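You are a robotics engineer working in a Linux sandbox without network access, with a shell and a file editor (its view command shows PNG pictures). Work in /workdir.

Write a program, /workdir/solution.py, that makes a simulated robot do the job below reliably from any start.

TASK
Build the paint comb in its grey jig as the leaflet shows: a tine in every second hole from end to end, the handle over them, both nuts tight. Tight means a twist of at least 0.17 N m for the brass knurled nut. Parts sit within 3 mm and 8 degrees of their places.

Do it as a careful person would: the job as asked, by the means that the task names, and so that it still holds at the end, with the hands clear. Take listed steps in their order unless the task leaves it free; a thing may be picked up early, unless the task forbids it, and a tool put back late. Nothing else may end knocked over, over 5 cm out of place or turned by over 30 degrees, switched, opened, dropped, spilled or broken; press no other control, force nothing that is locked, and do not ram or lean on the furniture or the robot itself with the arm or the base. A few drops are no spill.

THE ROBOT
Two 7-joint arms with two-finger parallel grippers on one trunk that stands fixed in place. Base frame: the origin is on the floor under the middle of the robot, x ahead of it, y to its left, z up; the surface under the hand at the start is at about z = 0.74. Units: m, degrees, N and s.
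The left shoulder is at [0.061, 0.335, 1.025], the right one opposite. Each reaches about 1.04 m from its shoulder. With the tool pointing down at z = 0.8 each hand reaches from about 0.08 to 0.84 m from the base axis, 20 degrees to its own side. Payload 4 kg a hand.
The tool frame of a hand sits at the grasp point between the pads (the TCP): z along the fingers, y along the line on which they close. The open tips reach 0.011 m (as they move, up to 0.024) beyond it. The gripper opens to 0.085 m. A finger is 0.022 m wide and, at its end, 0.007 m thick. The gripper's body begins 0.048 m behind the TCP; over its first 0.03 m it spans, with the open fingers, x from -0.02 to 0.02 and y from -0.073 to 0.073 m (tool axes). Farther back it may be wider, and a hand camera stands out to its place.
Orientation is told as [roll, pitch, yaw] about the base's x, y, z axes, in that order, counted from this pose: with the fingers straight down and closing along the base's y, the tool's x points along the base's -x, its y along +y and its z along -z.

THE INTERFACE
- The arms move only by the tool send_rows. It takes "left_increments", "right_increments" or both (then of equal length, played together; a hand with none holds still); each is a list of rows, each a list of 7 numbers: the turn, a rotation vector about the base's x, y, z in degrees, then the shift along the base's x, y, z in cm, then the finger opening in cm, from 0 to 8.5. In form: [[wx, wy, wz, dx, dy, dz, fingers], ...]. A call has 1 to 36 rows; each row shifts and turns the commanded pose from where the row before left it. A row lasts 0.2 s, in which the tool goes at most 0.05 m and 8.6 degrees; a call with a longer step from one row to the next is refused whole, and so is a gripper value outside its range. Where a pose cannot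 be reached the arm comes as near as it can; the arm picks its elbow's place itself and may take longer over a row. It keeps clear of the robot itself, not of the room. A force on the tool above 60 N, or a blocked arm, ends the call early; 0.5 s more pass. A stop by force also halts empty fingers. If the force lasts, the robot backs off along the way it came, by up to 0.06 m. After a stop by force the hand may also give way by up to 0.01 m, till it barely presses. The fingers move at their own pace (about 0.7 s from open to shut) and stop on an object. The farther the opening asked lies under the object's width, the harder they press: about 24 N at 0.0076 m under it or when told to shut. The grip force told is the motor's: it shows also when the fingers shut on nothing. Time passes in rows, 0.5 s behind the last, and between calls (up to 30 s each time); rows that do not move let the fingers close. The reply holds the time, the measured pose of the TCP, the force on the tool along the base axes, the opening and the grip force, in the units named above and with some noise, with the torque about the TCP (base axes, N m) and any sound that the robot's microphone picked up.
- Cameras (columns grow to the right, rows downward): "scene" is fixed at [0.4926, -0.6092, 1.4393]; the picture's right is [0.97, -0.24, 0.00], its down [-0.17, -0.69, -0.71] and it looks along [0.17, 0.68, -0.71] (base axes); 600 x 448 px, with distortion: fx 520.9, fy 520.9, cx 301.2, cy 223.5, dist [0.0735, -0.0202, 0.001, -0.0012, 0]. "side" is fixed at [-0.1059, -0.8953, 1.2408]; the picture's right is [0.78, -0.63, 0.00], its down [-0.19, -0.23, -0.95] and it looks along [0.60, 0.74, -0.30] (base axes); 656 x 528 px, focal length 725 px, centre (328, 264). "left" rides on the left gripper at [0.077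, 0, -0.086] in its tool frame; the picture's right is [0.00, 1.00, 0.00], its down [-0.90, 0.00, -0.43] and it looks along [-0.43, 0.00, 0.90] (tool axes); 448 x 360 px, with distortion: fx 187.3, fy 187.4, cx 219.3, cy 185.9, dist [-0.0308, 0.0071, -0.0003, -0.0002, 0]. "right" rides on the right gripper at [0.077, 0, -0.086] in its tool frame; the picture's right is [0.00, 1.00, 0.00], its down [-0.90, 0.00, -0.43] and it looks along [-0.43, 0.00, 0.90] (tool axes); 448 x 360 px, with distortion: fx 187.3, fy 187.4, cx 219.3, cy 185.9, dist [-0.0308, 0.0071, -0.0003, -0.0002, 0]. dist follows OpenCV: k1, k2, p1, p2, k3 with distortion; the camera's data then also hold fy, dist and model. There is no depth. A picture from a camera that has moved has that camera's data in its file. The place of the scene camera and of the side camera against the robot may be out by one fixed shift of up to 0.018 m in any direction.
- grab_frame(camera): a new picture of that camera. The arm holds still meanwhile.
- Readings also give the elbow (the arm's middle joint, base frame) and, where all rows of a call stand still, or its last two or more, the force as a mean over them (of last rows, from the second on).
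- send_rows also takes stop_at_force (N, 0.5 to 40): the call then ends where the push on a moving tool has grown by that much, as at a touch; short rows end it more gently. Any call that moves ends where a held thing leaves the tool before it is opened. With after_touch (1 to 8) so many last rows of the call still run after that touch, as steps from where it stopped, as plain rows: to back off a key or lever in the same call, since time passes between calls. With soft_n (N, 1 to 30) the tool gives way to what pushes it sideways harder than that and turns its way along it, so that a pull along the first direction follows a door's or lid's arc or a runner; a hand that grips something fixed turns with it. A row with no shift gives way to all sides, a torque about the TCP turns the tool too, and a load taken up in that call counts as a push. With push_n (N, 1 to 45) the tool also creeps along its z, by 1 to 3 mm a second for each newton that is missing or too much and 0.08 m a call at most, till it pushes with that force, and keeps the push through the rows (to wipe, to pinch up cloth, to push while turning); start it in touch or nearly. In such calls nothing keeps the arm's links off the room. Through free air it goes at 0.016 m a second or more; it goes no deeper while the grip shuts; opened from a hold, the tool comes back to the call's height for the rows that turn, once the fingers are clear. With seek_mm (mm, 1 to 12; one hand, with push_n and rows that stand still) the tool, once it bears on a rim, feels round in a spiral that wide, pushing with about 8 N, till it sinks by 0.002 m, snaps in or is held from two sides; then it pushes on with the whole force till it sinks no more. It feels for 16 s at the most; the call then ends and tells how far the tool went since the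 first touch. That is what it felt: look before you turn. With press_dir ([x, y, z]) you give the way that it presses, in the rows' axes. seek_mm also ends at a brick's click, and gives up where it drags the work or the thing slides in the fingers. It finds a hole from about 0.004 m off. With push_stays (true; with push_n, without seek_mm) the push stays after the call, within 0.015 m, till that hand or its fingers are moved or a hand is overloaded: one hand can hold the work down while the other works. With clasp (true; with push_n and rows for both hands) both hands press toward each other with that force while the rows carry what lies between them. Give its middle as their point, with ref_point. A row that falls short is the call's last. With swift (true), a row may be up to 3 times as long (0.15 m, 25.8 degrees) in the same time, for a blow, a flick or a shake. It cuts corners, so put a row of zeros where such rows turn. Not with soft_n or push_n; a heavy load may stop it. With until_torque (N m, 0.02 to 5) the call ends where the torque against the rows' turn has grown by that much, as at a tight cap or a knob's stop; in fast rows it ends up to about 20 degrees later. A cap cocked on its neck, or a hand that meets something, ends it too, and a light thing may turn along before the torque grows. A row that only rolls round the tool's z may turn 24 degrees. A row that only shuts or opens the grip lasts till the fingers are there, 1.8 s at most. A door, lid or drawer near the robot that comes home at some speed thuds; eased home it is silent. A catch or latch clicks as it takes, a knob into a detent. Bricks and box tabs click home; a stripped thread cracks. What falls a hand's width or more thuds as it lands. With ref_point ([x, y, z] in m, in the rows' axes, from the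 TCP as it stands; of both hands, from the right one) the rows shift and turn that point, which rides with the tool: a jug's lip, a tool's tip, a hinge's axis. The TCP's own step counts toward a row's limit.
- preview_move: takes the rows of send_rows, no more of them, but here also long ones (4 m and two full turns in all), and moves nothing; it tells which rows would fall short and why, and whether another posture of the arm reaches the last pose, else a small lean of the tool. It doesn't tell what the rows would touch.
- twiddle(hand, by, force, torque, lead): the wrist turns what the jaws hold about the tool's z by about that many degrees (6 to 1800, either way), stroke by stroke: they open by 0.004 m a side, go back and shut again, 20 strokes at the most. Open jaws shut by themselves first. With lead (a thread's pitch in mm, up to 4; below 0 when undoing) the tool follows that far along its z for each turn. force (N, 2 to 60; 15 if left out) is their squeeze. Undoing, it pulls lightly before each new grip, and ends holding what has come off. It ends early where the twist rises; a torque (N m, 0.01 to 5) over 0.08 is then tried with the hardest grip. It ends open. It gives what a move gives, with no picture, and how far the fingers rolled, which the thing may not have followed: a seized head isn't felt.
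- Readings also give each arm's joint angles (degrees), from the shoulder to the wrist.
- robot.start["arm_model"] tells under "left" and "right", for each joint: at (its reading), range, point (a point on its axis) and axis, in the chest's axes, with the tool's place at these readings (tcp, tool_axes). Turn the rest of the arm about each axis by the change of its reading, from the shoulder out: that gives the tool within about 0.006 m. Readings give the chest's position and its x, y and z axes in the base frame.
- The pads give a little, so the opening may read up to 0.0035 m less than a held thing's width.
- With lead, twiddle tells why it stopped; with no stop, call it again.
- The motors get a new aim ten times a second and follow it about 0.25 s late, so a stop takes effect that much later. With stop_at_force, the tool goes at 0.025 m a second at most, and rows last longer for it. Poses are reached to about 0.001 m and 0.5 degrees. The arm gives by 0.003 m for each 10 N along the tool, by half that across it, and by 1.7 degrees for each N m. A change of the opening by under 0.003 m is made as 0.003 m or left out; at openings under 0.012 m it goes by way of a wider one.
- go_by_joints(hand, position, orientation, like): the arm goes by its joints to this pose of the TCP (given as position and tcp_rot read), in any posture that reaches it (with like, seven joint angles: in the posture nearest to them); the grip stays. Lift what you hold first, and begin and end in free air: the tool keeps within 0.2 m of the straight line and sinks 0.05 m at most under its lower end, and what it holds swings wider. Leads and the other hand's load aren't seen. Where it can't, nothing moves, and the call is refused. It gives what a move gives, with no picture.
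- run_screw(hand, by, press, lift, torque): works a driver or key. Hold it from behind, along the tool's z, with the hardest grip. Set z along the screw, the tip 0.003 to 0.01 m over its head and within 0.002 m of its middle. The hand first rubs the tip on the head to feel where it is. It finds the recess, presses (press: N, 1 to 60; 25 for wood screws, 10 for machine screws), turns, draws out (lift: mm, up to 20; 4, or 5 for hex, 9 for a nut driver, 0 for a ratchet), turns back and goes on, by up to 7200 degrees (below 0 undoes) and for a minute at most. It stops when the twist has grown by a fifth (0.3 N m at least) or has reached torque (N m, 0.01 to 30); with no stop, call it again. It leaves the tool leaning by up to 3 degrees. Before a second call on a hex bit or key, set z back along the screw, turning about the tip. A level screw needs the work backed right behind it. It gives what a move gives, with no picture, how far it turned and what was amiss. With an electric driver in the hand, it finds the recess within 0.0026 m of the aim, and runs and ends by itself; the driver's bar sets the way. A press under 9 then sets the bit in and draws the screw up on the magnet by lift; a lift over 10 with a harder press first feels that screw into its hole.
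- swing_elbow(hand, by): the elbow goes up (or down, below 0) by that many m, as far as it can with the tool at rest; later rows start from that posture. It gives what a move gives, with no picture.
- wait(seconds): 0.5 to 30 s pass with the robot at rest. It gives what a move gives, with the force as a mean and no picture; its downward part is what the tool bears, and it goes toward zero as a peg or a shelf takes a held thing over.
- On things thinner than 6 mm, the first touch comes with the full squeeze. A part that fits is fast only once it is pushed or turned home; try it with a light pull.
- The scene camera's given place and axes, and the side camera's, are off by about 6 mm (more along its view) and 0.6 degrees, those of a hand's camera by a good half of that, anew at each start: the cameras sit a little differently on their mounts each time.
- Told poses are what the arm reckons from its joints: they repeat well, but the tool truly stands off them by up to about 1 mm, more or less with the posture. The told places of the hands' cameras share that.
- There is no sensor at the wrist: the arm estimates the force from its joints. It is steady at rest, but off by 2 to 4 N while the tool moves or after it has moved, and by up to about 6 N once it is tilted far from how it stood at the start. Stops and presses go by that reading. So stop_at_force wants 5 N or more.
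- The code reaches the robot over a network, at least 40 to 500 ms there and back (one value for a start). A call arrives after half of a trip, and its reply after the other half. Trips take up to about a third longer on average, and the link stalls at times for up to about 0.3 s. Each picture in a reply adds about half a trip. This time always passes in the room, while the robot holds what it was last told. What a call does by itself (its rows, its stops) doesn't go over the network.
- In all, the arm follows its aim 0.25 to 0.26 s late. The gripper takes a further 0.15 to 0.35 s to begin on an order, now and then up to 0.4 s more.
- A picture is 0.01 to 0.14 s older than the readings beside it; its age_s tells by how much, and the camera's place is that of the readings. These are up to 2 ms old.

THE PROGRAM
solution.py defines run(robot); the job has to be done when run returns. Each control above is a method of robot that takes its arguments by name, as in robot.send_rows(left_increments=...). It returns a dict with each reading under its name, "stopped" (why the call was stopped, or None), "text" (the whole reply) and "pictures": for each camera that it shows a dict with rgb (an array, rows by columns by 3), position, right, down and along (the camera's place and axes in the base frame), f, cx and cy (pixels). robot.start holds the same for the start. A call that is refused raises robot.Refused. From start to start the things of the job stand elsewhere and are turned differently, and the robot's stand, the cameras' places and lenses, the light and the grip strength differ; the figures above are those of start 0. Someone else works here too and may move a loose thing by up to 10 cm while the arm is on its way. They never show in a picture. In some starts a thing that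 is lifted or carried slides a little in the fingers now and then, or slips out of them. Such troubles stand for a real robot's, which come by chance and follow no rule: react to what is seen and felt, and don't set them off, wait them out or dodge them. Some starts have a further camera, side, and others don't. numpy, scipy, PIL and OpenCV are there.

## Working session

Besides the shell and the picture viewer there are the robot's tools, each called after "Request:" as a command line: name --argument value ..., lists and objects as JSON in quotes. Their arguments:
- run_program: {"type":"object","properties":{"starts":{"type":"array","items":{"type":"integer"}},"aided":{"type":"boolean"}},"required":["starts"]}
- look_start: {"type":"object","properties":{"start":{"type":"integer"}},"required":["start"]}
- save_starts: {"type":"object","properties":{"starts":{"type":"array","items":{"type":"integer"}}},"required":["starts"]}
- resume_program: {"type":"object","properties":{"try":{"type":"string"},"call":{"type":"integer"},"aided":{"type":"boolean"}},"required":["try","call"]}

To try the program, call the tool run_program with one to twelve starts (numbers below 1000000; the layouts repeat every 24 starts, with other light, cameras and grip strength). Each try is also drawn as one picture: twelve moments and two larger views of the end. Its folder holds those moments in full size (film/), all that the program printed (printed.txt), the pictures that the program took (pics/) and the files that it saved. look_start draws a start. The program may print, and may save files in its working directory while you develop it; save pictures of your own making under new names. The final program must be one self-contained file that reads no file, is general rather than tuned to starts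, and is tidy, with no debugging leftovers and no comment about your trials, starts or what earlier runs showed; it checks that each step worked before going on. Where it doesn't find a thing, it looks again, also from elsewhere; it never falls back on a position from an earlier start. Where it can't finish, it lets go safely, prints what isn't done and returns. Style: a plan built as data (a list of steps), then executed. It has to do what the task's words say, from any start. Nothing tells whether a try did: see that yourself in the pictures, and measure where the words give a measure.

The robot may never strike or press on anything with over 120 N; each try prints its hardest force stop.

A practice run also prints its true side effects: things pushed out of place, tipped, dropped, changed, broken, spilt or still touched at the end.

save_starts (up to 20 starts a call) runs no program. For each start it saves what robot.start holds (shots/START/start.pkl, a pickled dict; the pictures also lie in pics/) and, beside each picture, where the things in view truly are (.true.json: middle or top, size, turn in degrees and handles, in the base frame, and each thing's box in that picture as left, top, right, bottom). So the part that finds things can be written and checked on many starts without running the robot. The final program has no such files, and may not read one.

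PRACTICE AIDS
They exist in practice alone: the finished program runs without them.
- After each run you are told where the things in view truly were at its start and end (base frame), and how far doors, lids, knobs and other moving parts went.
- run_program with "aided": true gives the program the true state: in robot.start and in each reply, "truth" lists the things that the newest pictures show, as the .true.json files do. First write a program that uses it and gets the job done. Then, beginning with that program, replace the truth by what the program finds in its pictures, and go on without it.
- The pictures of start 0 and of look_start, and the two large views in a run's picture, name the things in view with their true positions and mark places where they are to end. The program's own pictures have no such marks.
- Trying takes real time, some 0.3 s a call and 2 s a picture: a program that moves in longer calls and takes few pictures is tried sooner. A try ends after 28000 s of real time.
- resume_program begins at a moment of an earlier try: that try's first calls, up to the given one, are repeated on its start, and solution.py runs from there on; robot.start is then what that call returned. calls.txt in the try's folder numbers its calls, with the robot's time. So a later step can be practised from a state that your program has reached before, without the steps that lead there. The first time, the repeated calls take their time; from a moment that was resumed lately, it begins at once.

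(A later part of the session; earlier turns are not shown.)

```bash
cd /workdir && cat src/d_job.py
```

```text
# ------------------------------------------------------------------ the job

PLAY = 0.014                  # how much wider than a thing the fingers come down on it
LEANS = range(0, -46, -5)
JIG_SEAT = shift(z=-POCKET_FLOOR)
ENTRY = {BAR: POCKET_DEPTH, TINE: SHAFT, HANDLE: STUD_HEIGHT,        # how far a part sinks after meeting the rim
         NUT: STUD_HEIGHT - PLATE_HEIGHT - THREAD_LENGTH}
TIGHT = 0.21                  # N m


def aligned(pose, like):
    """The same lie of a thing that looks alike from both ends, with the heading nearer to another pose's."""
    return pose if pose[:3, 0] @ like[:3, 0] >= 0 else pose @ frame(yaw=180)


def agrees(one, other, distance, turn):
    return apart(one, other) < distance and abs(wrap(angles(one)[0] - angles(other)[0])) < turn


def probes(step_x, step_y, count):
    """Offsets on a grid, the nearest first; those along x count as nearer."""
    grid = [(i, j) for i in range(-5, 6) for j in range(-3, 4)]
    return [shift(i * step_x, j * step_y) for i, j in sorted(grid, key=lambda k: k[0] ** 2 + 3 * k[1] ** 2)[:count]]


class Job:
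    """Knows where the things are. The work is the bar's seat in the jig; all other seats are counted from it."""

    def __init__(self, robot):
        self.robot = robot
        self.hands = {side: Hand(robot, side) for side in ("left", "right")}
        self.hand = None          # the hand that is out over the table
        self.loose = {model: [] for model in (BAR, HANDLE, RACK, TINE, NUT)}
        self.work = None
        self.fitted = []          # models and their seats

    def use(self, hand):
        """Takes the other hand out of the way."""
        if hand is not self.hand:
            next(other for other in self.hands.values() if other is not hand).park()
            self.hand = hand
        return hand

    # Finding things

    def search(self, what, sees):
        """Looks from above, and then from one place after another, till sees(view, around) holds."""
        hand = self.hand
        ways = [(hand, pose) for pose in hand.lookouts()]
        if hand.aim[2] < 0.99:
            ways.insert(0, (hand, frame((*hand.aim[:2], 1.02), hand.aim[3])))
        if not hand.load:
            ways += [(other, pose) for other in self.hands.values() if other is not hand for pose in other.lookouts()]
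        for hand, pose in ways:
            self.use(hand).travel(pose)
            if sees(hand.examine(), hand.pose):
                return
        raise Setback(f"the {what} was not found")

    def note(self, view, model, around, radius=0.3, level=None):
        """Brings what is known of the loose things of one kind up to date. Returns those seen."""
        view = view.without([solid for other, seat in self.fitted if other.tint == model.tint
                             for solid in other.placed(self.work @ seat)])
        seen = find(view, model, around, radius, level)
        elsewhere = [pose for pose in self.loose[model]
                     if (apart(pose, around) > radius or not view.sees(pose))
                     and all(apart(pose, other) > 0.02 for other in seen)]
        self.loose[model] = (seen + elsewhere)[:model.count]
        return seen

    def follow(self, view, model, thing):
        """The loose thing that is now nearest to where this one was, or None."""
        self.loose[model] = [pose for pose in self.loose[model] if pose is not thing]
        seen = self.note(view, model, thing, 0.13, thing[2, 3])
        nearest = min(seen, key=lambda pose: apart(pose, thing), default=None)
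        if nearest is not None:
            nearest[:] = aligned(nearest, thing)
        return nearest

    def next_loose(self, model):
        if not self.loose[model]:
            self.search(model.name, lambda view, around: self.note(view, model, around))
        return min(self.loose[model], key=lambda pose: apart(pose, frame(self.hands["left"].shoulder)))

    def follow_work(self, view, around=None, radius=0.13, by_jig=False):
        """Finds the work by its topmost long part. Returns whether it was seen."""
        parts = [(JIG, JIG_SEAT)] + self.fitted
        model, seat = parts[0] if by_jig else [part for part in parts if not part[0].is_round][-1]
        if self.work is not None:
            view = view.without([solid for other, place in parts if other is not model and place[2, 3] > seat[2, 3]
                                 for solid in other.placed(self.work @ place)[:len(other.solids)]])
        level = TABLE + POCKET_FLOOR + seat[2, 3]
        seen = find(view, model, self.work if around is None else around, radius, level, JIG.freedom)
        if seen:
            outwards = frame(yaw=np.degrees(np.arctan2(*(seen[0][:2, 3] - self.hands["left"].shoulder[:2])[::-1])))
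            self.work = aligned(seen[0], outwards if self.work is None else self.work) @ inverse(seat)
        return bool(seen)

    def visit_work(self, hand, viewpoint, by_jig=False):
        """Brings the hand to a viewpoint, which depends on the work, till the work is seen to stand still."""
        for _ in range(4):
            before = self.work
            self.use(hand).travel(viewpoint())
            view = hand.examine()
            if not self.follow_work(view, by_jig=by_jig):
                self.search("jig", lambda view, around: self.follow_work(view, around, 0.3, by_jig))
            elif agrees(self.work, before, 0.012, 5):
                return view
        raise Setback("the jig was not seen to stand still")

    # Planning

    def obstacles(self, model, pose):
        """Points of the things that the gripper could meet while it is at this one."""
        things = [(JIG, self.work @ JIG_SEAT)] + [(other, self.work @ seat) for other, seat in self.fitted]
        things += [(other, place) for other, places in self.loose.items() for place in places]
        points = np.vstack([filling(other, place) for other, place in things
                            if other is not model or apart(place, pose) > 0.005])
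        near = np.linalg.norm(points[:, :2] - pose[:2, 3], axis=1) < 0.16
        return points[near & (points[:, 2] > pose[2, 3] + model.hold - 0.001)]

    def stance(self, hand, model, pose, grip, rise, points):
        """The cost of the best way to be at a thing with this grip, and the turn of the thing's frame for it."""
        best = np.inf, None
        for turn in range(0, 360, 15 if model.is_round else 180):
            hold = pose @ frame(yaw=turn) @ grip
            if hand.reaches(hold) and hand.reaches(raised(hold, rise)):
                room = 1000 * clearance(hold, model.width + PLAY, points)
                cost = (hand.twist(hold) / 50) ** 2 + 0.25 * max(10 - room, 0) ** 2
                if room > 1 and cost < best[0]:
                    best = cost, frame(yaw=turn)
        return best

    def plan(self, model, thing, goal):
        """The cost, the hand and its pose on the thing for the best way to carry it to a goal."""
        best = np.inf, None, None
        here, there = self.obstacles(model, thing), self.obstacles(model, goal)
        for lean in LEANS:
            for hand in self.hands.values():
                grip, cost = grasp(model, lean), abs(lean) + 3 * (hand is not self.hand)
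                if cost < best[0]:
                    taking, turn = self.stance(hand, model, thing, grip, max(ENTRY[model] + 0.008, 0.035), here)
                    cost += taking + self.stance(hand, model, goal, grip, ENTRY[model] + 0.010, there)[0]
                    if cost < best[0]:
                        best = cost, hand, turn @ grip
        return best

    # Handling

    def pick(self, model, goal):
        """Takes up a loose thing with a hand that can also bring it to the goal."""
        for _ in range(5):
            thing = self.next_loose(model)
            cost, hand, grip = self.plan(model, thing, goal)
            trace("plan", model.name, brief(thing), round(cost, 1), hand and hand.side, hand and brief(thing @ grip)) #DBG
            if hand is None:
                self.loose[model] = []
                raise Setback(f"the {model.name} is out of reach")
            self.use(hand).travel(raised(thing @ grip, max(0.045, 0.87 - (thing @ grip)[2, 3])), model.width + PLAY)
            view = hand.look()
            seen = self.follow(view, model, thing)
            if seen is not None and agrees(seen, thing, 0.015, 8):
                if self.take(hand, model, seen, grip):
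                    return hand
            elif model is NUT:
                self.note(view, RACK, thing)
        raise Setback(f"the {model.name} could not be picked up")

    def take(self, hand, model, thing, grip):
        """Comes down on a thing, grips and lifts it. Returns whether that worked."""
        hand.move(hand.nearest(raised(thing @ grip, 0.045)))
        if model is NUT:          # it may lie on a board or on the table, so the fingertips feel for what is under it
            hand.feel(raised(thing @ grip, 0.006), 0.005)
            bottom = raised(thing @ grip, TABLE - 0.005 - thing[2, 3])
            thing[2, 3] = bottom[2, 3] + hand.feel(bottom) + model.hold - grip[2, 3]
            hand.move(thing @ grip)
        else:
            hand.feel(thing @ grip, 0.004)
        seen, score = refit(hand.look(), model, thing, model.freedom * (1, 1, 0, 0, 0, 1))
        off = inverse(hand.pose) @ seen @ grip
        trace("at", model.name, brief(seen), round(score, 2), "off", brief(off)) #DBG
        there = score > 0.4 and np.all(abs(off[:3, 3]) < (0.007, 0.004, 0.004))
        if there and np.any(abs(off[:2, 3]) > (0.0015, 0.001)):
            hand.move(seen @ grip)
        if not (there and hand.shut_on(model)):
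            hand.release(PLAY)
            hand.rise(0.05)
            return False
        self.loose[model] = [pose for pose in self.loose[model] if pose is not thing]
        hand.load, hand.held = model, inverse(hand.pose) @ seen @ frame(yaw=angles(grip)[0])
        hand.held[1, 3] = 0
        hand.examine() #DBG
        hand.rise(max(ENTRY[model] + 0.008, 0.035), 0.01)
        return True

    def put_down(self, hand):
        """Lays the load on a free part of the table in front of the robot."""
        model = hand.load
        spots = [frame((0.41, y, TABLE), 90) for y in (0.05, -0.07, 0.17, 0.29)]
        points = np.vstack([filling(other, pose) for other, poses in self.loose.items() for pose in poses]
                           + [filling(JIG, self.work @ JIG_SEAT)])
        spot = max(spots, key=lambda pose: min(np.linalg.norm(points - pose[:3, 3], axis=1).min(), 0.1))
        turn = self.stance(hand, model, spot, inverse(hand.held), 0.03, points[:0])[1]
        goal = spot @ turn @ inverse(hand.held)
        hand.travel(raised(goal, 0.07))
        hand.feel(raised(goal, 0.012), 0.005)
        hand.feel(raised(goal, -0.005))
        self.loose[model].append(frame((hand.pose @ hand.held)[:3, 3], 0 if model.is_round else 90))
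        hand.rise(0.001)
        hand.release(PLAY)
        hand.rise(0.05)

    def insert(self, hand, seat):
        """Lowers the load into its seat and lets go of it there."""
        model, entry = hand.load, ENTRY[hand.load]

        def seated(offset=np.eye(4)):
            return self.work @ seat @ turn @ offset @ inverse(hand.held)

        def viewpoint():
            nonlocal turn
            goal = self.work @ seat
            turn = self.stance(hand, model, goal, inverse(hand.held), entry + 0.010, self.obstacles(model, goal))[1]
            if turn is None:
                self.put_down(hand)
                raise Setback(f"the {model.name} needs another grip")
            aside = {BAR: shift(0.06, 0, 0.05), TINE: shift(z=0.036), NUT: shift(z=0.04),
                     HANDLE: shift(0.04, -0.06 * np.sign((goal @ turn)[0, 1]), 0.025)}[model]
            return raised(seated(aside), entry)

        turn = None
        for attempt, offset in enumerate(probes(0.0014, 0.0012, {TINE: 33, NUT: 3}.get(model, 9))):
            if attempt == 0 or model is not TINE:
                self.visit_work(hand, viewpoint)
            if attempt == 0 or model is not TINE:
                hand.move(hand.nearest(raised(seated(offset), entry + 0.02)))
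                hand.move(raised(seated(offset), entry + 0.008))
                hand.examine()
            hand.move(raised(seated(offset), entry + (0.008 if attempt == 0 else 0.004)))
            trace("aim", model.name, attempt, "off", brief(inverse(self.work @ seat @ turn) @ hand.pose @ hand.held)) #DBG
            left = self.sink(hand, seated(offset), entry)
            trace("sunk", model.name, round(left * 1000, 1)) #DBG
            if left < -0.003:
                hand.rise(entry + 0.03)
                raise Setback(f"the {model.name} met nothing at its seat")
            if left < (0.012 if model is TINE else 0.0025):
                hand.resync()
                hand.rise(0.001)
                hand.release()
                hand.rise(0.03)
                return
            if model is TINE and abs(left - entry) < 0.008:
                hand.held = hand.held @ shift(z=entry - left)
            hand.rise(max(entry - left, 0) + 0.004, 0.005)
        raise Setback(f"the {model.name} did not go into its seat")

    def sink(self, hand, goal, entry):
        """Lowers the load as far as it goes. Returns the height by which it stays above its seat."""
        if hand.load is NUT:
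            if hand.feel(raised(goal, entry - 0.003)) > 0.0015:
                hand.send(hand.still(4), push_n=8, seek_mm=3, press_dir=[0, 0, -1])
                hand.resync()
                goal = frame((*hand.pose[:2, 3], goal[2, 3]), *angles(goal))
                if hand.pose[2, 3] > goal[2, 3] + entry - 0.002:
                    return hand.pose[2, 3] - goal[2, 3]
        elif hand.feel(raised(goal, entry - 0.005), 0.0015) > 0.002:
            return hand.pose[2, 3] - goal[2, 3]
        if entry > 0.02:
            hand.feel(raised(goal, 0.004), 0.004, force=8)
        return hand.feel(raised(goal, -0.005), force=8) - 0.005

    def sits(self, hand, model, seat):
        """Whether a picture shows a part in its seat; one that is near its seat is noted as loose."""
        def viewpoint():
            place = (self.work @ seat)[:3, 3]
            return frame((*place[:2], 0.90 if model.is_round else 0.93), hand.aim[3], hand.aim[4]) \
                @ shift(0 if model.is_round else 0.04)

        view = self.visit_work(hand, viewpoint, by_jig=not model.is_round)
        pose, score = refit(view, model, self.work @ seat, model.freedom)
        off = inverse(self.work @ seat) @ pose
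        trace("sits", model.name, brief(off), round(score, 2)) #DBG
        view.items.append((model, pose, "%.2f" % score)) #DBG
        if score < model.least_score:
            return False
        if np.all(abs(off[:3, 3]) < 0.004) and tilt(off) < 1.5:
            return True
        self.loose[model] = ([pose] + self.loose[model])[:model.count]
        return False

    # The steps

    def find_parts(self, side, models):
        hand = self.use(self.hands[side])
        hand.travel(next(hand.lookouts()), 0.085)
        view = hand.look()
        for model in models:
            self.note(view, model, hand.pose)

    def find_jig(self):
        self.search("jig", lambda view, around: self.follow_work(view, around, 0.36))

    def calibrate(self, side, models):
        """Finds how a camera sits on its hand, by looking at things of these kinds from four sides."""
        hand = self.hands[side]
        model = next((model for model in models if self.loose[model]), models[0])
        self.next_loose(model)
        things, sightings = None, []
        marks = [(0, 0, model.plan[2])] if model.is_round else [(x, 0, BAR_HEIGHT) for x in (-0.07, 0, 0.07)]
        for twist, ahead, height, lean in ((-125, 0, 0.90, 20), (-45, 0.07, 0.93, -20), (35, 0, 0.89, 0),
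                                           (110, 0.05, 0.94, 0)):
            if not self.loose[model]:
                raise Setback(f"the {model.name} went out of sight")
            middle = np.mean([pose[:3, 3] for pose in self.loose[model]], axis=0)
            place = frame((*middle[:2], height), hand.free_yaw(middle) + twist * hand.winding)
            self.use(hand).travel(place @ frame((ahead, 0, 0), lean=lean), 0.085)
            view = hand.look()
            seen = self.note(view, model, place, 0.2)
            things = things or seen
            for pose in seen:
                k = int(np.argmin([apart(pose, thing) for thing in things]))
                pixels = view.project(apply(aligned(pose, things[k]), marks))
                if apart(pose, things[k]) < 0.022:
                    sightings += [(view, k * len(marks) + j, pixel) for j, pixel in enumerate(pixels)]
        if len({view for view, _, _ in sightings}) < 4:
            raise Setback(f"the {model.name} was not seen in one place from all sides")
        points = np.vstack([apply(thing, marks) for thing in things])
        mount, miss = adjust_mount(points, 0.0005 if model is TINE else 0.01, sightings)
        trace("mount", side, brief(mount), round(miss, 2), len(sightings)) #DBG
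        if miss > 0.7:
            raise Setback(f"the {model.name} moved between the pictures")
        hand.mount = mount
        view.remount(mount)
        for model in models:
            self.note(view, model, place, 0.25)

    def note_rack(self):
        heads = np.array([pose[:3, 3] for pose in self.loose[TINE]])
        if len(heads) == TINE.count:
            along = np.linalg.svd(heads - heads.mean(0))[2][0]
            self.loose[RACK] = [frame((*heads.mean(0)[:2], BOARD), np.degrees(np.arctan2(along[1], along[0])))]

    def fit_part(self, model, seat):
        hand = self.hand
        if hand.load is not model:
            goal = self.work @ seat
            if model is NUT and self.plan(model, self.next_loose(model), goal)[0] > 25:
                self.put_down(self.pick(model, frame((0.41, 0.05, TABLE))))
            hand = self.pick(model, goal)
        self.insert(hand, seat)
        if not self.sits(hand, model, seat):
            raise Setback(f"the {model.name} is not in its seat")
        self.fitted.append((model, seat))

    def tighten(self, seat):
        """Runs a nut down its stud, stroke by stroke, till it stands a twist."""
        def on_nut(yaw):
            return frame(axis, yaw) @ grasp(NUT, lean)

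        def arc(first, last, drop):
            count = int(np.ceil(abs(last - first) / (8 if lean else 20)))
            return sum((hand.rows_to(raised(on_nut(first + (last - first) * k / count), -drop * k / count))
                        for k in range(1, count + 1)), [])

        def viewpoint():
            nonlocal axis, middle
            axis = (self.work @ seat)[:3, 3]
            middle = hand.free_yaw(axis)
            return raised(on_nut(middle + sweep / 2), 0.05)

        axis, middle = (self.work @ seat)[:3, 3], 0
        for lean, sweep, hand in [(lean, sweep, hand) for lean, sweep in ((0, 280), (-8, 120), (-12, 120), (-16, 120),
                                                                           (-20, 120), (-25, 100), (-30, 80))
                                  for hand in sorted(self.hands.values(), key=lambda hand: hand is not self.hand)]:
            if all(hand.reaches(on_nut(hand.free_yaw(axis) + k * sweep / 2)) for k in (-1, 0, 1)):
                break
        else:
            raise Setback("the nut is out of reach")
        trace("screw", hand.side, lean, sweep) #DBG
        hand.opening = NUT.width + PLAY
        self.visit_work(hand, viewpoint)
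        viewpoint()
        if hand.feel(on_nut(middle + sweep / 2), 0.004) > 0.003:
            hand.rise(0.05)
            raise Setback("the fingers did not come down round the nut")
        needed, turned = 360 * THREAD_LENGTH / THREAD_PITCH, 0
        while turned < needed + 1500:
            height = THREAD_LENGTH * max(1 - turned / needed, 0)
            seen, score = refit(hand.look(), NUT, frame(axis + (0, 0, height)), leeway(3, 3, 0))
            trace("nut", turned, brief(inverse(frame(axis)) @ seen), round(score, 2)) #DBG
            if score > 0.4:
                axis = axis + 0.6 * np.r_[seen[:2, 3] - axis[:2], 0]
            hand.move(on_nut(middle + sweep / 2))
            if not hand.shut_on(NUT):
                hand.release()
                hand.rise(0.05)
                raise Setback("the nut is not on its stud")
            rows = arc(middle + sweep / 2, middle - sweep / 2, 0.001)
            turned += sweep
            hand.opening = NUT.width + 0.009
            checking = turned > needed + 100
            hand.run(rows + hand.still() + arc(middle - sweep / 2, middle + (15 if checking else sweep / 2), 0))
            if checking:
                hand.reading = self.robot.twiddle(hand=hand.side, by=30, force=30, torque=TIGHT, lead=1)
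                trace_call(hand, 0, {}) #DBG
                hand.resync()
                if "twist" in (hand.reading["stopped"] or ""):
                    break
                hand.run(hand.rows_to(on_nut(hand.aim[3])) + arc(hand.aim[3], middle + sweep / 2, 0))
        else:
            hand.rise(0.05)
            raise Setback("the nut does not get tight")
        hand.rise(0.03)
        if not self.sits(hand, NUT, seat):
            raise Setback("the nut is tight, but not down on the handle")

    def withdraw(self):
        for hand in self.hands.values():
            if hand.load:
                self.put_down(hand)
            hand.park()


def nut_seat(place, height=0.0):
    return shift(place, 0, BAR_HEIGHT + PLATE_HEIGHT + height)


PLAN = [
    ("look over the tines and nuts", Job.find_parts, "right", (TINE, NUT)),
    ("check the right camera", Job.calibrate, "right", (TINE, NUT)),
    ("note how the rack stands", Job.note_rack),
    ("look over the bar and handle", Job.find_parts, "left", (BAR, HANDLE)),
    ("find the jig", Job.find_jig),
    ("check the left camera", Job.calibrate, "left", (BAR, HANDLE)),
    ("lay the bar in the jig", Job.fit_part, BAR, shift()),
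    *[(f"drop a tine into hole {hole}", Job.fit_part, TINE, shift(*BAR.holes[hole - 1])) for hole in (1, 3, 5, 7, 9)],
    ("set the handle over the tines", Job.fit_part, HANDLE, shift(z=BAR_HEIGHT)),
    ("set the first nut on its stud", Job.fit_part, NUT, nut_seat(STUD_PLACES[0], THREAD_LENGTH)),
    ("tighten the first nut", Job.tighten, nut_seat(STUD_PLACES[0])),
    ("set the second nut on its stud", Job.fit_part, NUT, nut_seat(STUD_PLACES[1], THREAD_LENGTH)),
    ("tighten the second nut", Job.tighten, nut_seat(STUD_PLACES[1])),
]
ATTEMPTS = 5


def perform(job, name, action, *arguments):
    """Does one step, with further attempts after a setback. Returns whether it is done."""
    for _ in range(ATTEMPTS):
        try:
            action(job, *arguments)
            return True
        except (Setback, job.robot.Refused) as trouble:
            print(f"{name}: {trouble}")
            trace("SETBACK", name, trouble) #DBG
            for hand in job.hands.values():
                hand.resync()
    return False


def run(robot):
    job = Job(robot)
    for number, step in enumerate(PLAN):
        if not checkpoint(job, number, step[0]): continue #DBG
        if not perform(job, *step):
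            print("Not done:", "; ".join(name for name, *_ in PLAN[number:]))
            break
    else:
        print("The comb is built.")
    perform(job, "take the hands away", Job.withdraw)
```

```bash
cd /workdir && cat build.py dev/dbg.py tmp/d.sh tmp/sv.py tmp/vt.py tmp/truth.py; ls; ls runs
```

```text
"""build.py final | dev [stop=N] [resume=RUN:STEP]"""
import sys,pickle,glob
src=''.join(open(f).read() for f in sorted(glob.glob('/workdir/src/[a-z]_*.py')))
opt=dict(a.split('=') for a in sys.argv[2:])
if sys.argv[1]=='final':
    out=''.join(l for l in src.splitlines(True) if '#DBG' not in l)
else:
    res=None
    if 'resume' in opt:
        r,k=opt['resume'].split(':'); res=pickle.load(open(f'/workdir/runs/{r}/ckpt.pkl','rb'))[int(k)]; print('resume at call',res[1])
    out=src+open('/workdir/dev/dbg.py').read()+f"RESUME={res!r}\nSTOP_AT={opt.get('stop',99)}\n"+(open(opt['extra']).read() if 'extra' in opt else '')
open('/workdir/solution.py','w').write(out); compile(out,'solution.py','exec'); print(len(out.splitlines()),'lines')


# ---- development wrapper
import pickle, base64, traceback, time as _time
_DBG=open('debug.txt','w'); _LOG=[]; _CK={}; _S={'t':0,'calls':0,'step':''}
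_MODELS={m.name:m for m in globals().values() if isinstance(m,Model)}
def brief(T): return '(%.1f %.1f %.1f|%.1f %.1f %.1f)'%(*(T[:3,3]*1e3),*angles(T))
def trace(*a): print('%6.1f #%d'%(_S['t'],_S['calls']),*[str(x).replace("'",'').replace('np.float64','') for x in a],file=_DBG,flush=True)
def trace_call(h,n,o):
    r=h.reading; extra=[l[:150] for l in r['text'].split('\n') if not l.startswith(('left','right','chest','t:'))]
    now=np.r_[h.pose[:3,3],angles(h.pose)]; e=now-h.aim; e[3]=wrap(e[3]); e[:3]*=1e3
    trace('  ',h.side[0],n,brief(h.pose),'e[%s]'%' '.join('%.1f'%x for x in e),'F',r.get(h.side+'_mean force',h.read('ft_force')),'Tz',h.read('torque')[2],'w',h.read('grip_width'),h.read('grasp_force'),'j7',h.read('joint angles')[6],o.get('stop_at_force',''),extra or '')
def remember_view(picture,hand_pose,opening,mount):
    p=dict(picture); p['rgb']=cv2.imencode('.png',np.ascontiguousarray(p['rgb']))[1]
    items=[]; _LOG.append(dict(t=_S['t'],call=_S['calls'],step=_S['step'],picture=p,hand_pose=hand_pose,opening=opening,mount=mount,items=items,truth=_S.get('truth')))
    trace('   view',len(_LOG)-1); return items
class _Pk(pickle.Pickler):
    def persistent_id(s,o): return ('m',o.name) if isinstance(o,Model) else None
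class _Un(pickle.Unpickler):
    def persistent_load(s,p): return _MODELS[p[1]]
def _state(job):
    import io; f=io.BytesIO()
    _Pk(f).dump(dict(job={k:v for k,v in vars(job).items() if k not in('robot','hands','hand')},hand=job.hand and job.hand.side,hands={s:{k:v for k,v in vars(h).items() if k not in('robot','reading')}|{'reading':{k:v for k,v in h.reading.items() if k not in('pictures','truth')}} for s,h in job.hands.items()}))
    return f.getvalue()
def checkpoint(job,number,name):
    if RESUME and number<RESUME[0]: return False
    if number>=STOP_AT: return False
    if RESUME and number==RESUME[0]:
        import io; st=_Un(io.BytesIO(base64.b64decode(RESUME[2]))).load(); vars(job).update(st['job']); job.hand=job.hands.get(st['hand']); _S['calls']=RESUME[1]
        for s,h in job.hands.items(): vars(h).update(st['hands'][s])
    _S['step']=name; _CK[number]=(number,_S['calls'],base64.b64encode(_state(job)).decode()); trace('STEP',number,name)
    return True
class _Robot:
    def __init__(s,r): s._r=r; s.start=r.start; s.Refused=r.Refused
    def __getattr__(s,k):
        def call(**kw):
            _S['calls']+=1; r=getattr(s._r,k)(**kw); _S['t']=r.get('t',_S['t']); _S['truth']=r.get('truth'); return r
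        return call
_run=run
def run(robot):
    try: _run(_Robot(robot))
    except Exception: trace(traceback.format_exc()); raise
    finally:
        for e in _LOG: e['items']=[(m.name,*r) for m,*r in e['items']]
        pickle.dump(_LOG,open('log.pkl','wb')); pickle.dump(_CK,open('ckpt.pkl','wb'))
#!/bin/bash
# d.sh run from-pattern [n] : trace without view lines
grep -v '   view ' /workdir/runs/$1/debug.txt | sed -n "/$2/,\$p" | head -${3:-40} | sed 's/-0\.0\b/0/g; s/\b0\.0\b/0/g; s/[(]\([0-9.]*\)[)])/\1)/g; s/  */ /g' | cut -c1-${4:-200}
# sv.py cols scale run:views ...   (views: a,b,c or a-b)
exec(open('/workdir/tmp/vt.py').read())
ims=[]
for a in sys.argv[3:]:
    r,vs=a.split(':'); L=load(r); idx=[]
    for p in vs.split(','):
        idx+=list(range(int(p.split('-')[0]),int(p.split('-')[1])+1)) if '-' in p[1:] else [int(p)]
    for i in idx:
        if i<len(L): e=L[i]; ims.append(draw(mkview(e),[it for it in e['items'] if float(it[2])>.3],float(sys.argv[2]),label=f"{r[-7:]} v{i} t{e['t']:.0f}"))
cv2.imwrite('/workdir/tmp/a.png',grid(ims,int(sys.argv[1])))
import sys,glob,pickle,time
exec(''.join(open(f).read() for f in sorted(glob.glob('/workdir/src/[a-z]_*.py'))))
def trace(*a): pass
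def brief(T): return '(%.1f %.1f %.1f|%.1f %.1f %.1f)'%(*(T[:3,3]*1e3),*angles(T))
def remember_view(*a): return []
MODELS={m.name:m for m in list(globals().values()) if isinstance(m,Model)}
np.set_printoptions(precision=2,suppress=True,linewidth=190)
def hpose(st,h): r=st[h+'_tcp_rot']; return frame(st[h+'_position'],r[2],-r[1],r[0])
def mkview(e,mount=None):
    if 'picture' in e:
        p=dict(e['picture']); p['rgb']=cv2.imdecode(p['rgb'],1); return View(p,e['hand_pose'],e['opening'],e['mount'] if mount is None else mount)
    h=e['cam']; return View(e['reply']['pictures'][h],hpose(e['last'],h),e['last'][h+'_grip_width'],np.eye(4) if mount is None else mount)
def load(r): return [e for e in pickle.load(open(f'/workdir/runs/{r}/log.pkl','rb')) if 'picture' in e or e['cam'] in('left','right')]
def grid(ims,c):
    while len(ims)%c: ims=ims+[ims[0]*0]
    return np.vstack([np.hstack(ims[i:i+c]) for i in range(0,len(ims),c)])
def draw(v,items=(),s=1,mask=False,label=''):
    im=cv2.resize(np.clip(v.rgb[:,:,::-1],0,255).astype(np.uint8),None,fx=s,fy=s,interpolation=cv2.INTER_CUBIC).copy()
    if mask:
        o=cv2.resize(v.open,None,fx=s,fy=s,interpolation=cv2.INTER_NEAREST); im[cv2.morphologyEx(o,cv2.MORPH_GRADIENT,np.ones((2,2)))>0]=(255,0,255)
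    for m,T,*t in items:
        m=MODELS.get(m,m); P,_=outline(v,m,T)
        for q in (v.project(apply(T,np.vstack([P,np.reshape(m.holes,(-1,3))])))+.5)*s-.5: cv2.circle(im,tuple(np.round(q).astype(int).tolist()),0,(0,0,255),-1)
        if t: cv2.putText(im,t[0],tuple((v.project(T[:3,3])*s+6).astype(int).tolist()),0,.4,(255,0,0),1)
    cv2.putText(im,label,(4,16),0,.55,(0,0,255),1)
    return im
def truths(e,n): return [t for t in e['reply'].get('truth',[]) if t['name'].endswith(n)]
import pickle, json, numpy as np
def layout(s):
    s%=24
    T={}
    for c in ('scene','left','right','side'):
        try: L=json.load(open(f'/workdir/shots/{s}/pics/000_{c}.true.json'))['things']
        except FileNotFoundError: continue
        for t in L: T[(t['name'],tuple(t['centre']))]=t
    o={}
    for t in T.values(): o.setdefault({'grey comb jig':'jig','drilled comb bar':'bar','green-headed tine':'tine','teal comb handle':'handle','brass knurled nut':'nut','comb tine board':'tboard','comb bar board':'bboard','comb leaflet':'leaflet'}[t['name']],[]).append(t)
    return o
build.py
dev
pics
runs
shots
solution.py
src
start0
tmp
003_start2
004_start1
005_start1
006_start1
007_start1
008_start1
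009_start1
010_start1
011_start1
012_start16
012_start21
012_start4
013_start24
013_start27
013_start29
013_start30
013_start32
013_start33
013_start38
013_start41
013_start42
013_start46
013_start47
013_start52
014_start1
015_start1
016_start0
016_start1
```

```bash
cd /workdir && tmp/d.sh 016_start0 'STEP 6' 90 230; ls runs/016_start0 runs/016_start0/film; ls pics | head
```

```text
 38.5 #24 STEP 6 lay the bar in the jig
 38.5 #24 plan bar (577.5 227.3 747.1|7.5 0.8 0) 3.5 left (577.1 227.2 775.3|-172.5 -0.8 0)
 42.6 #25 l 15 (575.6 226.4 870.1|-172.5 -1.1 0) e[-1.4 -0.6 0.1 0 -0.1 0] F [-0.15, -0.67, -0.73] Tz -0.15 w 0.042 0.1 j7 -0.7 
 42.6 #26 find bar [((577.1 227.7 748.3|7.2 0.3 0), 0.98), ((653.8 237.9 751.0|7.6 1.6 0), 0.64), ((513.6 219.5 748.3|7.4 0.1 0), 0.64)]
 44.3 #27 l 4 (576.6 228.9 820.9|-173.0 -0.7 -0.2) e[-0.4 0.9 -0.1 0 -0.2 -0.2] F [-0.06, -0.26, -0.68] Tz -0.05 w 0.042 0.1 j7 1.5 
 45.5 #28 l 3 (577.4 227.7 820.7|-173.0 -0.7 -0.2) e[0.4 -0.3 -0.3 0 -0.2 -0.2] F [-0.08, -0.78, -1.0] Tz -0.02 w 0.042 0 j7 1.3 
 48.5 #29 l 12 (577.7 227.9 774.9|-173.0 -0.7 -0.2) e[0.7 -0.1 -1.1 0 -0.2 -0.2] F [-0.1, -0.5, 0] Tz 0.08 w 0.042 0.1 j7 2.8 6 
 48.5 #30 at bar (577.4 227.4 748.3|7.3 0.3 0) 0.98 off (0.4 0.5 1.5|0.3 0.4 0.2)
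 50.0 #31 l 1 (577.3 227.8 775.8|-173.0 -0.6 0.1) e[0.3 -0.2 -0.2 0 -0.1 0.1] F [0.15, -0.83, -0.09] Tz 0.06 w 0.0281 23.6 j7 3.0 
 50.0 #32 held bar (0.4 0.9 -0.7|-0.2 0.5 0) 0.97 abs (0.7 0.9 -28.2|0.1 0.9 -0.1)
 51.6 #33 l 4 (577.2 227.7 811.0|-173.1 -0.6 0.1) e[0.2 -0.3 0 -0.1 -0.1 0.1] F [0.4, -0.5, -2.2] Tz -0.12 w 0.0281 22.5 j7 2.5 
 56.0 #34 l 19 (630.0 129.2 878.2|90.2 -1.2 0.1) e[0 -0.8 -0.8 0.2 -0.2 0.1] F [-0.26, -0.05, -1.32] Tz -0.01 w 0.0281 23.5 j7 75.1 
 56.0 #35 held bar (0.1 0 -1.5|0 0.6 0) 1.0 abs (0.8 0.9 -29.7|0.1 1.5 -0.1)
 56.0 #35 find jig []
 58.1 #36 l 6 (629.5 129.3 1020.9|90.2 -0.1 0.1) e[-0.5 0.3 0.9 0.2 -0.1 0.1] F [0.21, -1.04, -1.7] Tz 0.02 w 0.0281 23.1 j7 73.0 
 58.1 #37 held bar (-0.2 -0.5 0|0 0 0) 0.98 abs (0.6 0.4 -29.8|0 1.5 -0.1)
 58.1 #37 find jig [((878.2 12.9 740.0|78.5 0 0), 0.35)]
 60.9 #38 l 10 (591.2 360.6 1049.9|27.8 0 -0.1) e[1.2 0.6 -0.1 0.3 0 -0.1] F [0.08, -0.26, -0.85] Tz -0.12 w 0.0281 23.2 j7 153.8 
 60.9 #39 held bar (-0.2 -0.4 0.1|0.1 -0.4 0) 0.96 abs (0.4 -0.1 -29.7|0.1 1.1 -0.1)
 60.9 #39 find jig [((627.5 69.8 740.0|90.0 0 0), 0.95), ((627.5 140.8 740.0|89.9 0 0), 0.48), ((884.2 299.0 740.0|-7.1 0 0), 0.61)]
 64.2 #40 l 12 (626.4 129.5 880.5|89.4 -0.9 -0.2) e[-0.6 -0.5 -0.5 -0.6 0.1 -0.2] F [-0.09, -0.66, -1.54] Tz 0 w 0.0281 23.4 j7 76.4 
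 64.2 #41 held bar (0 0.5 0|0 0.3 0) 1.0 abs (0.4 0.4 -29.7|0.1 1.4 -0.1)
 64.2 #41 find jig []
 66.2 #42 l 6 (626.3 128.7 1020.8|89.4 0.1 -0.2) e[0.3 -1.3 0.8 -0.1 0.1 -0.2] F [0.27, -0.07, -1.73] Tz -0.12 w 0.0281 23.3 j7 74.1 
 66.2 #43 held bar (0.5 0.1 -0.2|-0.1 0.1 0) 0.99 abs (0.9 0.5 -29.9|0.1 1.5 -0.1)
 66.2 #43 find jig [((878.6 13.2 740.0|78.3 0 0), 0.34)]
 69.1 #44 l 10 (590.6 360.4 1049.4|27.6 0.1 0.2) e[0.6 0.4 -0.6 0.1 0.1 0.2] F [0.04, 0.39, -1.42] Tz -0.14 w 0.0281 23.3 j7 154.4 
 69.1 #45 held bar (-0.5 -0.8 0.3|0 -0.4 0) 0.95 abs (0.4 -0.3 -29.6|0.1 1.1 -0.1)
 69.1 #45 find jig [((627.7 69.8 740.0|90.0 0 0), 0.96), ((627.7 140.0 740.0|89.9 0 0), 0.48), ((884.2 299.0 740.0|-7.1 0 0), 0.63)]
 72.4 #46 l 12 (626.9 130.4 881.3|89.8 -1.2 -0.1) e[-0.1 0.4 0.3 -0.2 -0.2 -0.1] F [-0.23, -0.87, -2.12] Tz 0.09 w 0.0281 22.9 j7 76.2 
 72.4 #47 held bar (0.2 0.9 -0.3|0 0.3 0) 1.0 abs (0.6 0.7 -29.9|0.1 1.4 -0.1)
 72.4 #47 find jig []
 74.4 #48 l 6 (626.5 129.9 1020.3|89.8 0.2 0) e[-0.5 -0.1 0.3 -0.2 0.2 0] F [-0.06, -0.69, -1.01] Tz -0.14 w 0.0281 22.9 j7 74.3 
 74.4 #49 held bar (0 -0.1 0.1|0 0.1 0) 1.0 abs (0.6 0.6 -29.9|0.1 1.5 -0.1)
 74.4 #49 find jig []
 77.3 #50 l 10 (590.5 360.7 1050.4|27.8 -0.2 0.2) e[0.5 0.7 0.4 0.3 -0.2 0.2] F [0.44, -0.74, -1.71] Tz -0.03 w 0.0281 23.0 j7 154.9 
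 77.3 #51 held bar (0 -0.5 0.4|-0.1 -0.4 0) 0.96 abs (0.6 0.1 -29.4|0.1 1.1 -0.1)
 77.3 #51 find jig [((627.6 70.2 740.0|90.1 0 0), 0.95), ((627.6 135.3 740.0|90.0 0 0), 0.5), ((884.2 299.4 740.0|-7.0 0 0), 0.64)]
 80.6 #52 l 12 (629.0 129.7 879.8|89.5 -0.9 0.1) e[1.0 -0.3 -0.2 -0.5 0.1 0.1] F [0.16, -0.97, -1.48] Tz 0 w 0.0281 23.4 j7 76.7 
 80.6 #53 held bar (0 0.6 -0.5|0 0.3 0) 1.0 abs (0.7 0.6 -29.9|0.1 1.4 -0.1)
 80.6 #53 find jig []
 82.6 #54 l 6 (628.8 129.1 1020.2|89.4 0.2 0.2) e[-0.2 -0.9 0.2 -0.1 0.2 0.2] F [-0.62, -0.07, -1.41] Tz -0.03 w 0.0281 23.2 j7 74.9 
 82.6 #55 held bar (0 0.1 0.5|0.1 0.1 0) 0.98 abs (0.6 0.7 -29.4|0.1 1.5 -0.1)
 82.6 #55 find jig []
 85.5 #56 l 10 (590.0 360.9 1050.4|27.9 0 0.1) e[0 0.9 0.4 0.4 0 0.1] F [0.58, 0.45, -1.84] Tz -0.02 w 0.0281 23.4 j7 155.2 
 85.5 #57 held bar (-0.4 -0.9 0|-0.1 -0.3 0) 0.96 abs (0.3 -0.2 -29.4|0 1.2 -0.1)
 85.5 #57 find jig [((627.5 70.0 740.0|90.0 0 0), 0.96), ((884.3 299.2 740.0|-7.0 0 0), 0.65), ((627.6 152.2 740.0|89.8 0 0), 0.47)]
 85.5 #57 SETBACK lay the bar in the jig the jig was not seen to stand still
 88.8 #58 l 12 (626.4 129.0 880.0|89.5 -0.8 0.1) e[-0.6 -1.0 0 -0.5 0.2 0.1] F [0.61, -1.03, -1.72] Tz 0.02 w 0.0281 23.1 j7 77.5 
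 88.8 #59 held bar (0.5 0.9 -0.3|0.1 0.2 0) 1.0 abs (0.8 0.7 -29.7|0.1 1.4 -0.1)
 88.8 #59 find jig []
 90.8 #60 l 6 (626.3 129.1 1020.7|89.5 0.2 0.2) e[0.3 0.1 0.7 0 0.2 0.2] F [-0.15, 0.11, -0.6] Tz 0.01 w 0.0281 23.6 j7 74.9 
 90.8 #61 held bar (0.1 0 -0.3|0 0.1 0) 1.0 abs (0.9 0.7 -30.0|0.1 1.5 -0.1)
 90.8 #61 find jig [((878.6 13.1 740.0|78.4 0 0), 0.36)]
 93.6 #62 l 10 (590.6 360.9 1048.7|27.6 -0.1 0) e[0.6 0.9 -1.3 0.1 -0.1 0] F [0.23, -0.79, -2.05] Tz -0.17 w 0.0281 22.9 j7 155.5 
 93.6 #63 held bar (-0.9 -0.9 0.6|0 -0.4 0) 0.96 abs (0 -0.2 -29.4|0.1 1.1 -0.1)
 93.6 #63 find jig [((627.4 69.6 740.0|90.0 0 0), 0.96), ((883.3 298.8 740.0|-7.0 0 0), 0.67)]
 96.9 #64 l 12 (626.8 128.9 879.2|89.9 -0.9 0.2) e[-0.2 -1.1 -0.8 -0.1 0.1 0.2] F [-0.1, 1.0, -2.19] Tz 0.23 w 0.0281 23.3 j7 77.6 
 96.9 #65 held bar (0.6 0.9 -0.3|0 0.3 0) 1.0 abs (0.6 0.7 -29.7|0.1 1.4 -0.1)
 96.9 #65 find jig []
 98.6 #66 l 6 (626.4 129.3 1020.1|89.8 0.1 0) e[-0.6 0.3 0.1 -0.2 0.1 0] F [0.2, -0.3, -0.5] Tz 0.12 w 0.018 0.1 j7 74.9 [heard: thud, stopped in row 5 (left hand): the held thing left the tool; the commanded pose is now the measu
 98.6 #66 SETBACK lay the bar in the jig the bar slipped out of the fingers
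 101.2 #67 l 10 (590.2 360.3 1050.3|27.4 -0.1 -0.1) e[0.2 0.3 0.3 -0.1 -0.1 -0.1] F [0.16, 0.02, -0.35] Tz -0.01 w 0.018 0 j7 156.1 
 101.2 #68 find bar [((630.3 93.0 773.2|86.1 4.2 -0.1), 0.56), ((635.0 151.7 775.8|84.1 -1.0 0), 0.45)]
 101.2 #68 plan bar (630.3 93.0 773.2|86.1 4.2 -0.1) 3.7 left (630.1 90.9 801.3|86.1 4.2 -0.1)
 104.4 #69 l 12 (630.4 92.2 869.9|85.7 4.1 0.2) e[0.4 1.2 -0.1 -0.3 0.1 0.2] F [0.53, -0.55, -0.81] Tz 0.07 w 0.042 0.1 j7 74.0 
 104.4 #70 find bar [((627.1 78.4 777.2|90.0 14.2 -0.2), 0.98), ((627.2 157.7 794.7|89.9 9.7 -0.2), 0.64), ((627.0 9.9 760.8|89.8 12.4 -0.2), 0.77)]
 106.0 #71 l 4 (627.1 70.9 849.5|90.2 14.0 0) e[0.1 -0.1 0.5 0.2 0 0] F [-0.35, -1.32, -0.66] Tz 0.08 w 0.042 0 j7 63.2 
 107.2 #72 l 3 (627.3 70.6 847.9|90.2 14.0 0) e[0.3 -0.4 -1.1 0.2 0 0] F [-0.24, -0.91, -0.55] Tz 0.01 w 0.042 0.1 j7 63.2 
 108.4 #73 l 3 (627.5 70.7 849.0|90.2 14.0 0) e[0.5 -0.3 0 0.2 0 0] F [-0.24, -0.43, -1.04] Tz 0.04 w 0.042 0 j7 63.2 
 111.4 #74 l 12 (627.0 70.7 803.9|90.2 14.0 0.1) e[0 -0.3 -0.1 0.2 0 0.1] F [-0.2, -0.7, -1.0] Tz 0.18 w 0.042 0 j7 62.4 6 
 111.4 #75 at bar (626.8 78.5 777.2|90.0 14.2 -0.2) 0.99 off (1.0 0.3 0.4|-0.2 0.2 -0.4)
 112.8 #76 l 1 (627.1 70.7 804.2|90.2 14.0 0) e[0.1 -0.3 0.2 0.2 0 0] F [-0.23, -0.78, -0.85] Tz 0.2 w 0.0281 23.4 j7 62.4 
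 112.8 #77 held bar (0.3 0.6 -0.1|0 0.7 0) 0.99 abs (1.3 0.6 -28.2|-0.2 0.8 -0.3)
 114.4 #78 l 4 (627.6 71.1 839.3|90.2 14.0 0.1) e[0.6 0.1 0.3 0.2 0 0.1] F [-0.2, -0.6, -3.0] Tz 0 w 0.0281 23.4 j7 62.8 
 116.8 #79 l 9 (628.3 128.1 879.1|90.6 -0.8 0.6) e[0.3 -0.9 0.1 0.1 0.2 0.1] F [-0.58, -0.08, -2.09] Tz 0.12 w 0.0281 23.1 j7 75.9 
 116.8 #80 held bar (1.0 -0.2 -1.4|0 0.7 0) 1.0 abs (2.4 0.4 -29.5|-0.3 1.5 -0.3)
 116.8 #80 find jig []
 118.8 #81 l 6 (628.2 128.5 1019.2|90.6 0.2 0) e[0.2 0.5 -0.8 0.1 0.2 0] F [-0.59, -0.24, -1.26] Tz -0.11 w 0.0281 22.9 j7 74.0 
 118.8 #82 held bar (0.1 0.2 0.3|0 0 0) 1.0 abs (2.4 0.6 -29.3|-0.3 1.5 -0.3)
 118.8 #82 find jig [((878.6 13.4 740.0|78.5 0 0), 0.36)]
 121.6 #83 l 10 (589.7 360.8 1050.3|28.2 0.2 0.2) e[-0.3 0.8 0.3 0.7 0.2 0.2] F [0.52, -0.07, -1.68] Tz 0.01 w 0.0281 23.2 j7 155.1 
 121.6 #84 held bar (-0.4 -0.7 0.3|0 -0.5 0) 0.96 abs (2.1 -0.1 -29.0|-0.3 1.0 -0.3)
 121.6 #84 find jig [((627.3 70.1 740.0|90.1 0 0), 0.95), ((627.4 135.1 740.0|90.0 0 0), 0.48), ((884.0 299.4 740.0|-6.9 0 0), 0.65)]
 124.3 #85 l 12 (627.3 128.2 917.7|90.2 -0.8 0.4) e[0.3 -0.8 37.7 -0.3 0.2 -0.1] F [-0.7, -1.1, -1.1] Tz -0.04 w 0.018 0.1 j7 76.3 [heard: thud, stopped in row 9 (left hand): the held thing left the tool; the commanded pose is now
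 124.3 #85 SETBACK lay the bar in the jig the bar slipped out of the fingers
 125.9 #86 l 5 (627.2 128.2 1020.3|90.3 0.2 -0.1) e[0.2 0.2 0.3 0.3 0.2 -0.1] F [0.93, -0.6, 0.14] Tz -0.03 w 0.018 0 j7 74.2 
 125.9 #87 find bar [((621.8 159.0 798.8|82.5 -0.9 0), 0.98), ((627.7 212.0 785.5|82.8 -2.6 0), 0.71), ((611.0 81.7 792.6|82.1 2.7 -0.1), 0.52)]
 125.9 #87 plan bar (621.8 159.0 798.8|82.5 -0.9 0) inf None None
 125.9 #87 SETBACK lay the bar in the jig the bar is out of reach
runs/016_start0:
calls.txt
ckpt.pkl
debug.txt
film
film.png
log.pkl
pics
printed.txt
solution.py

runs/016_start0/film:
00_0s.png
01_11s.png
02_24s.png
03_38s.png
04_50s.png
05_64s.png
06_69s.png
07_81s.png
08_97s.png
09_111s.png
10_126s.png
11_133s.png
```

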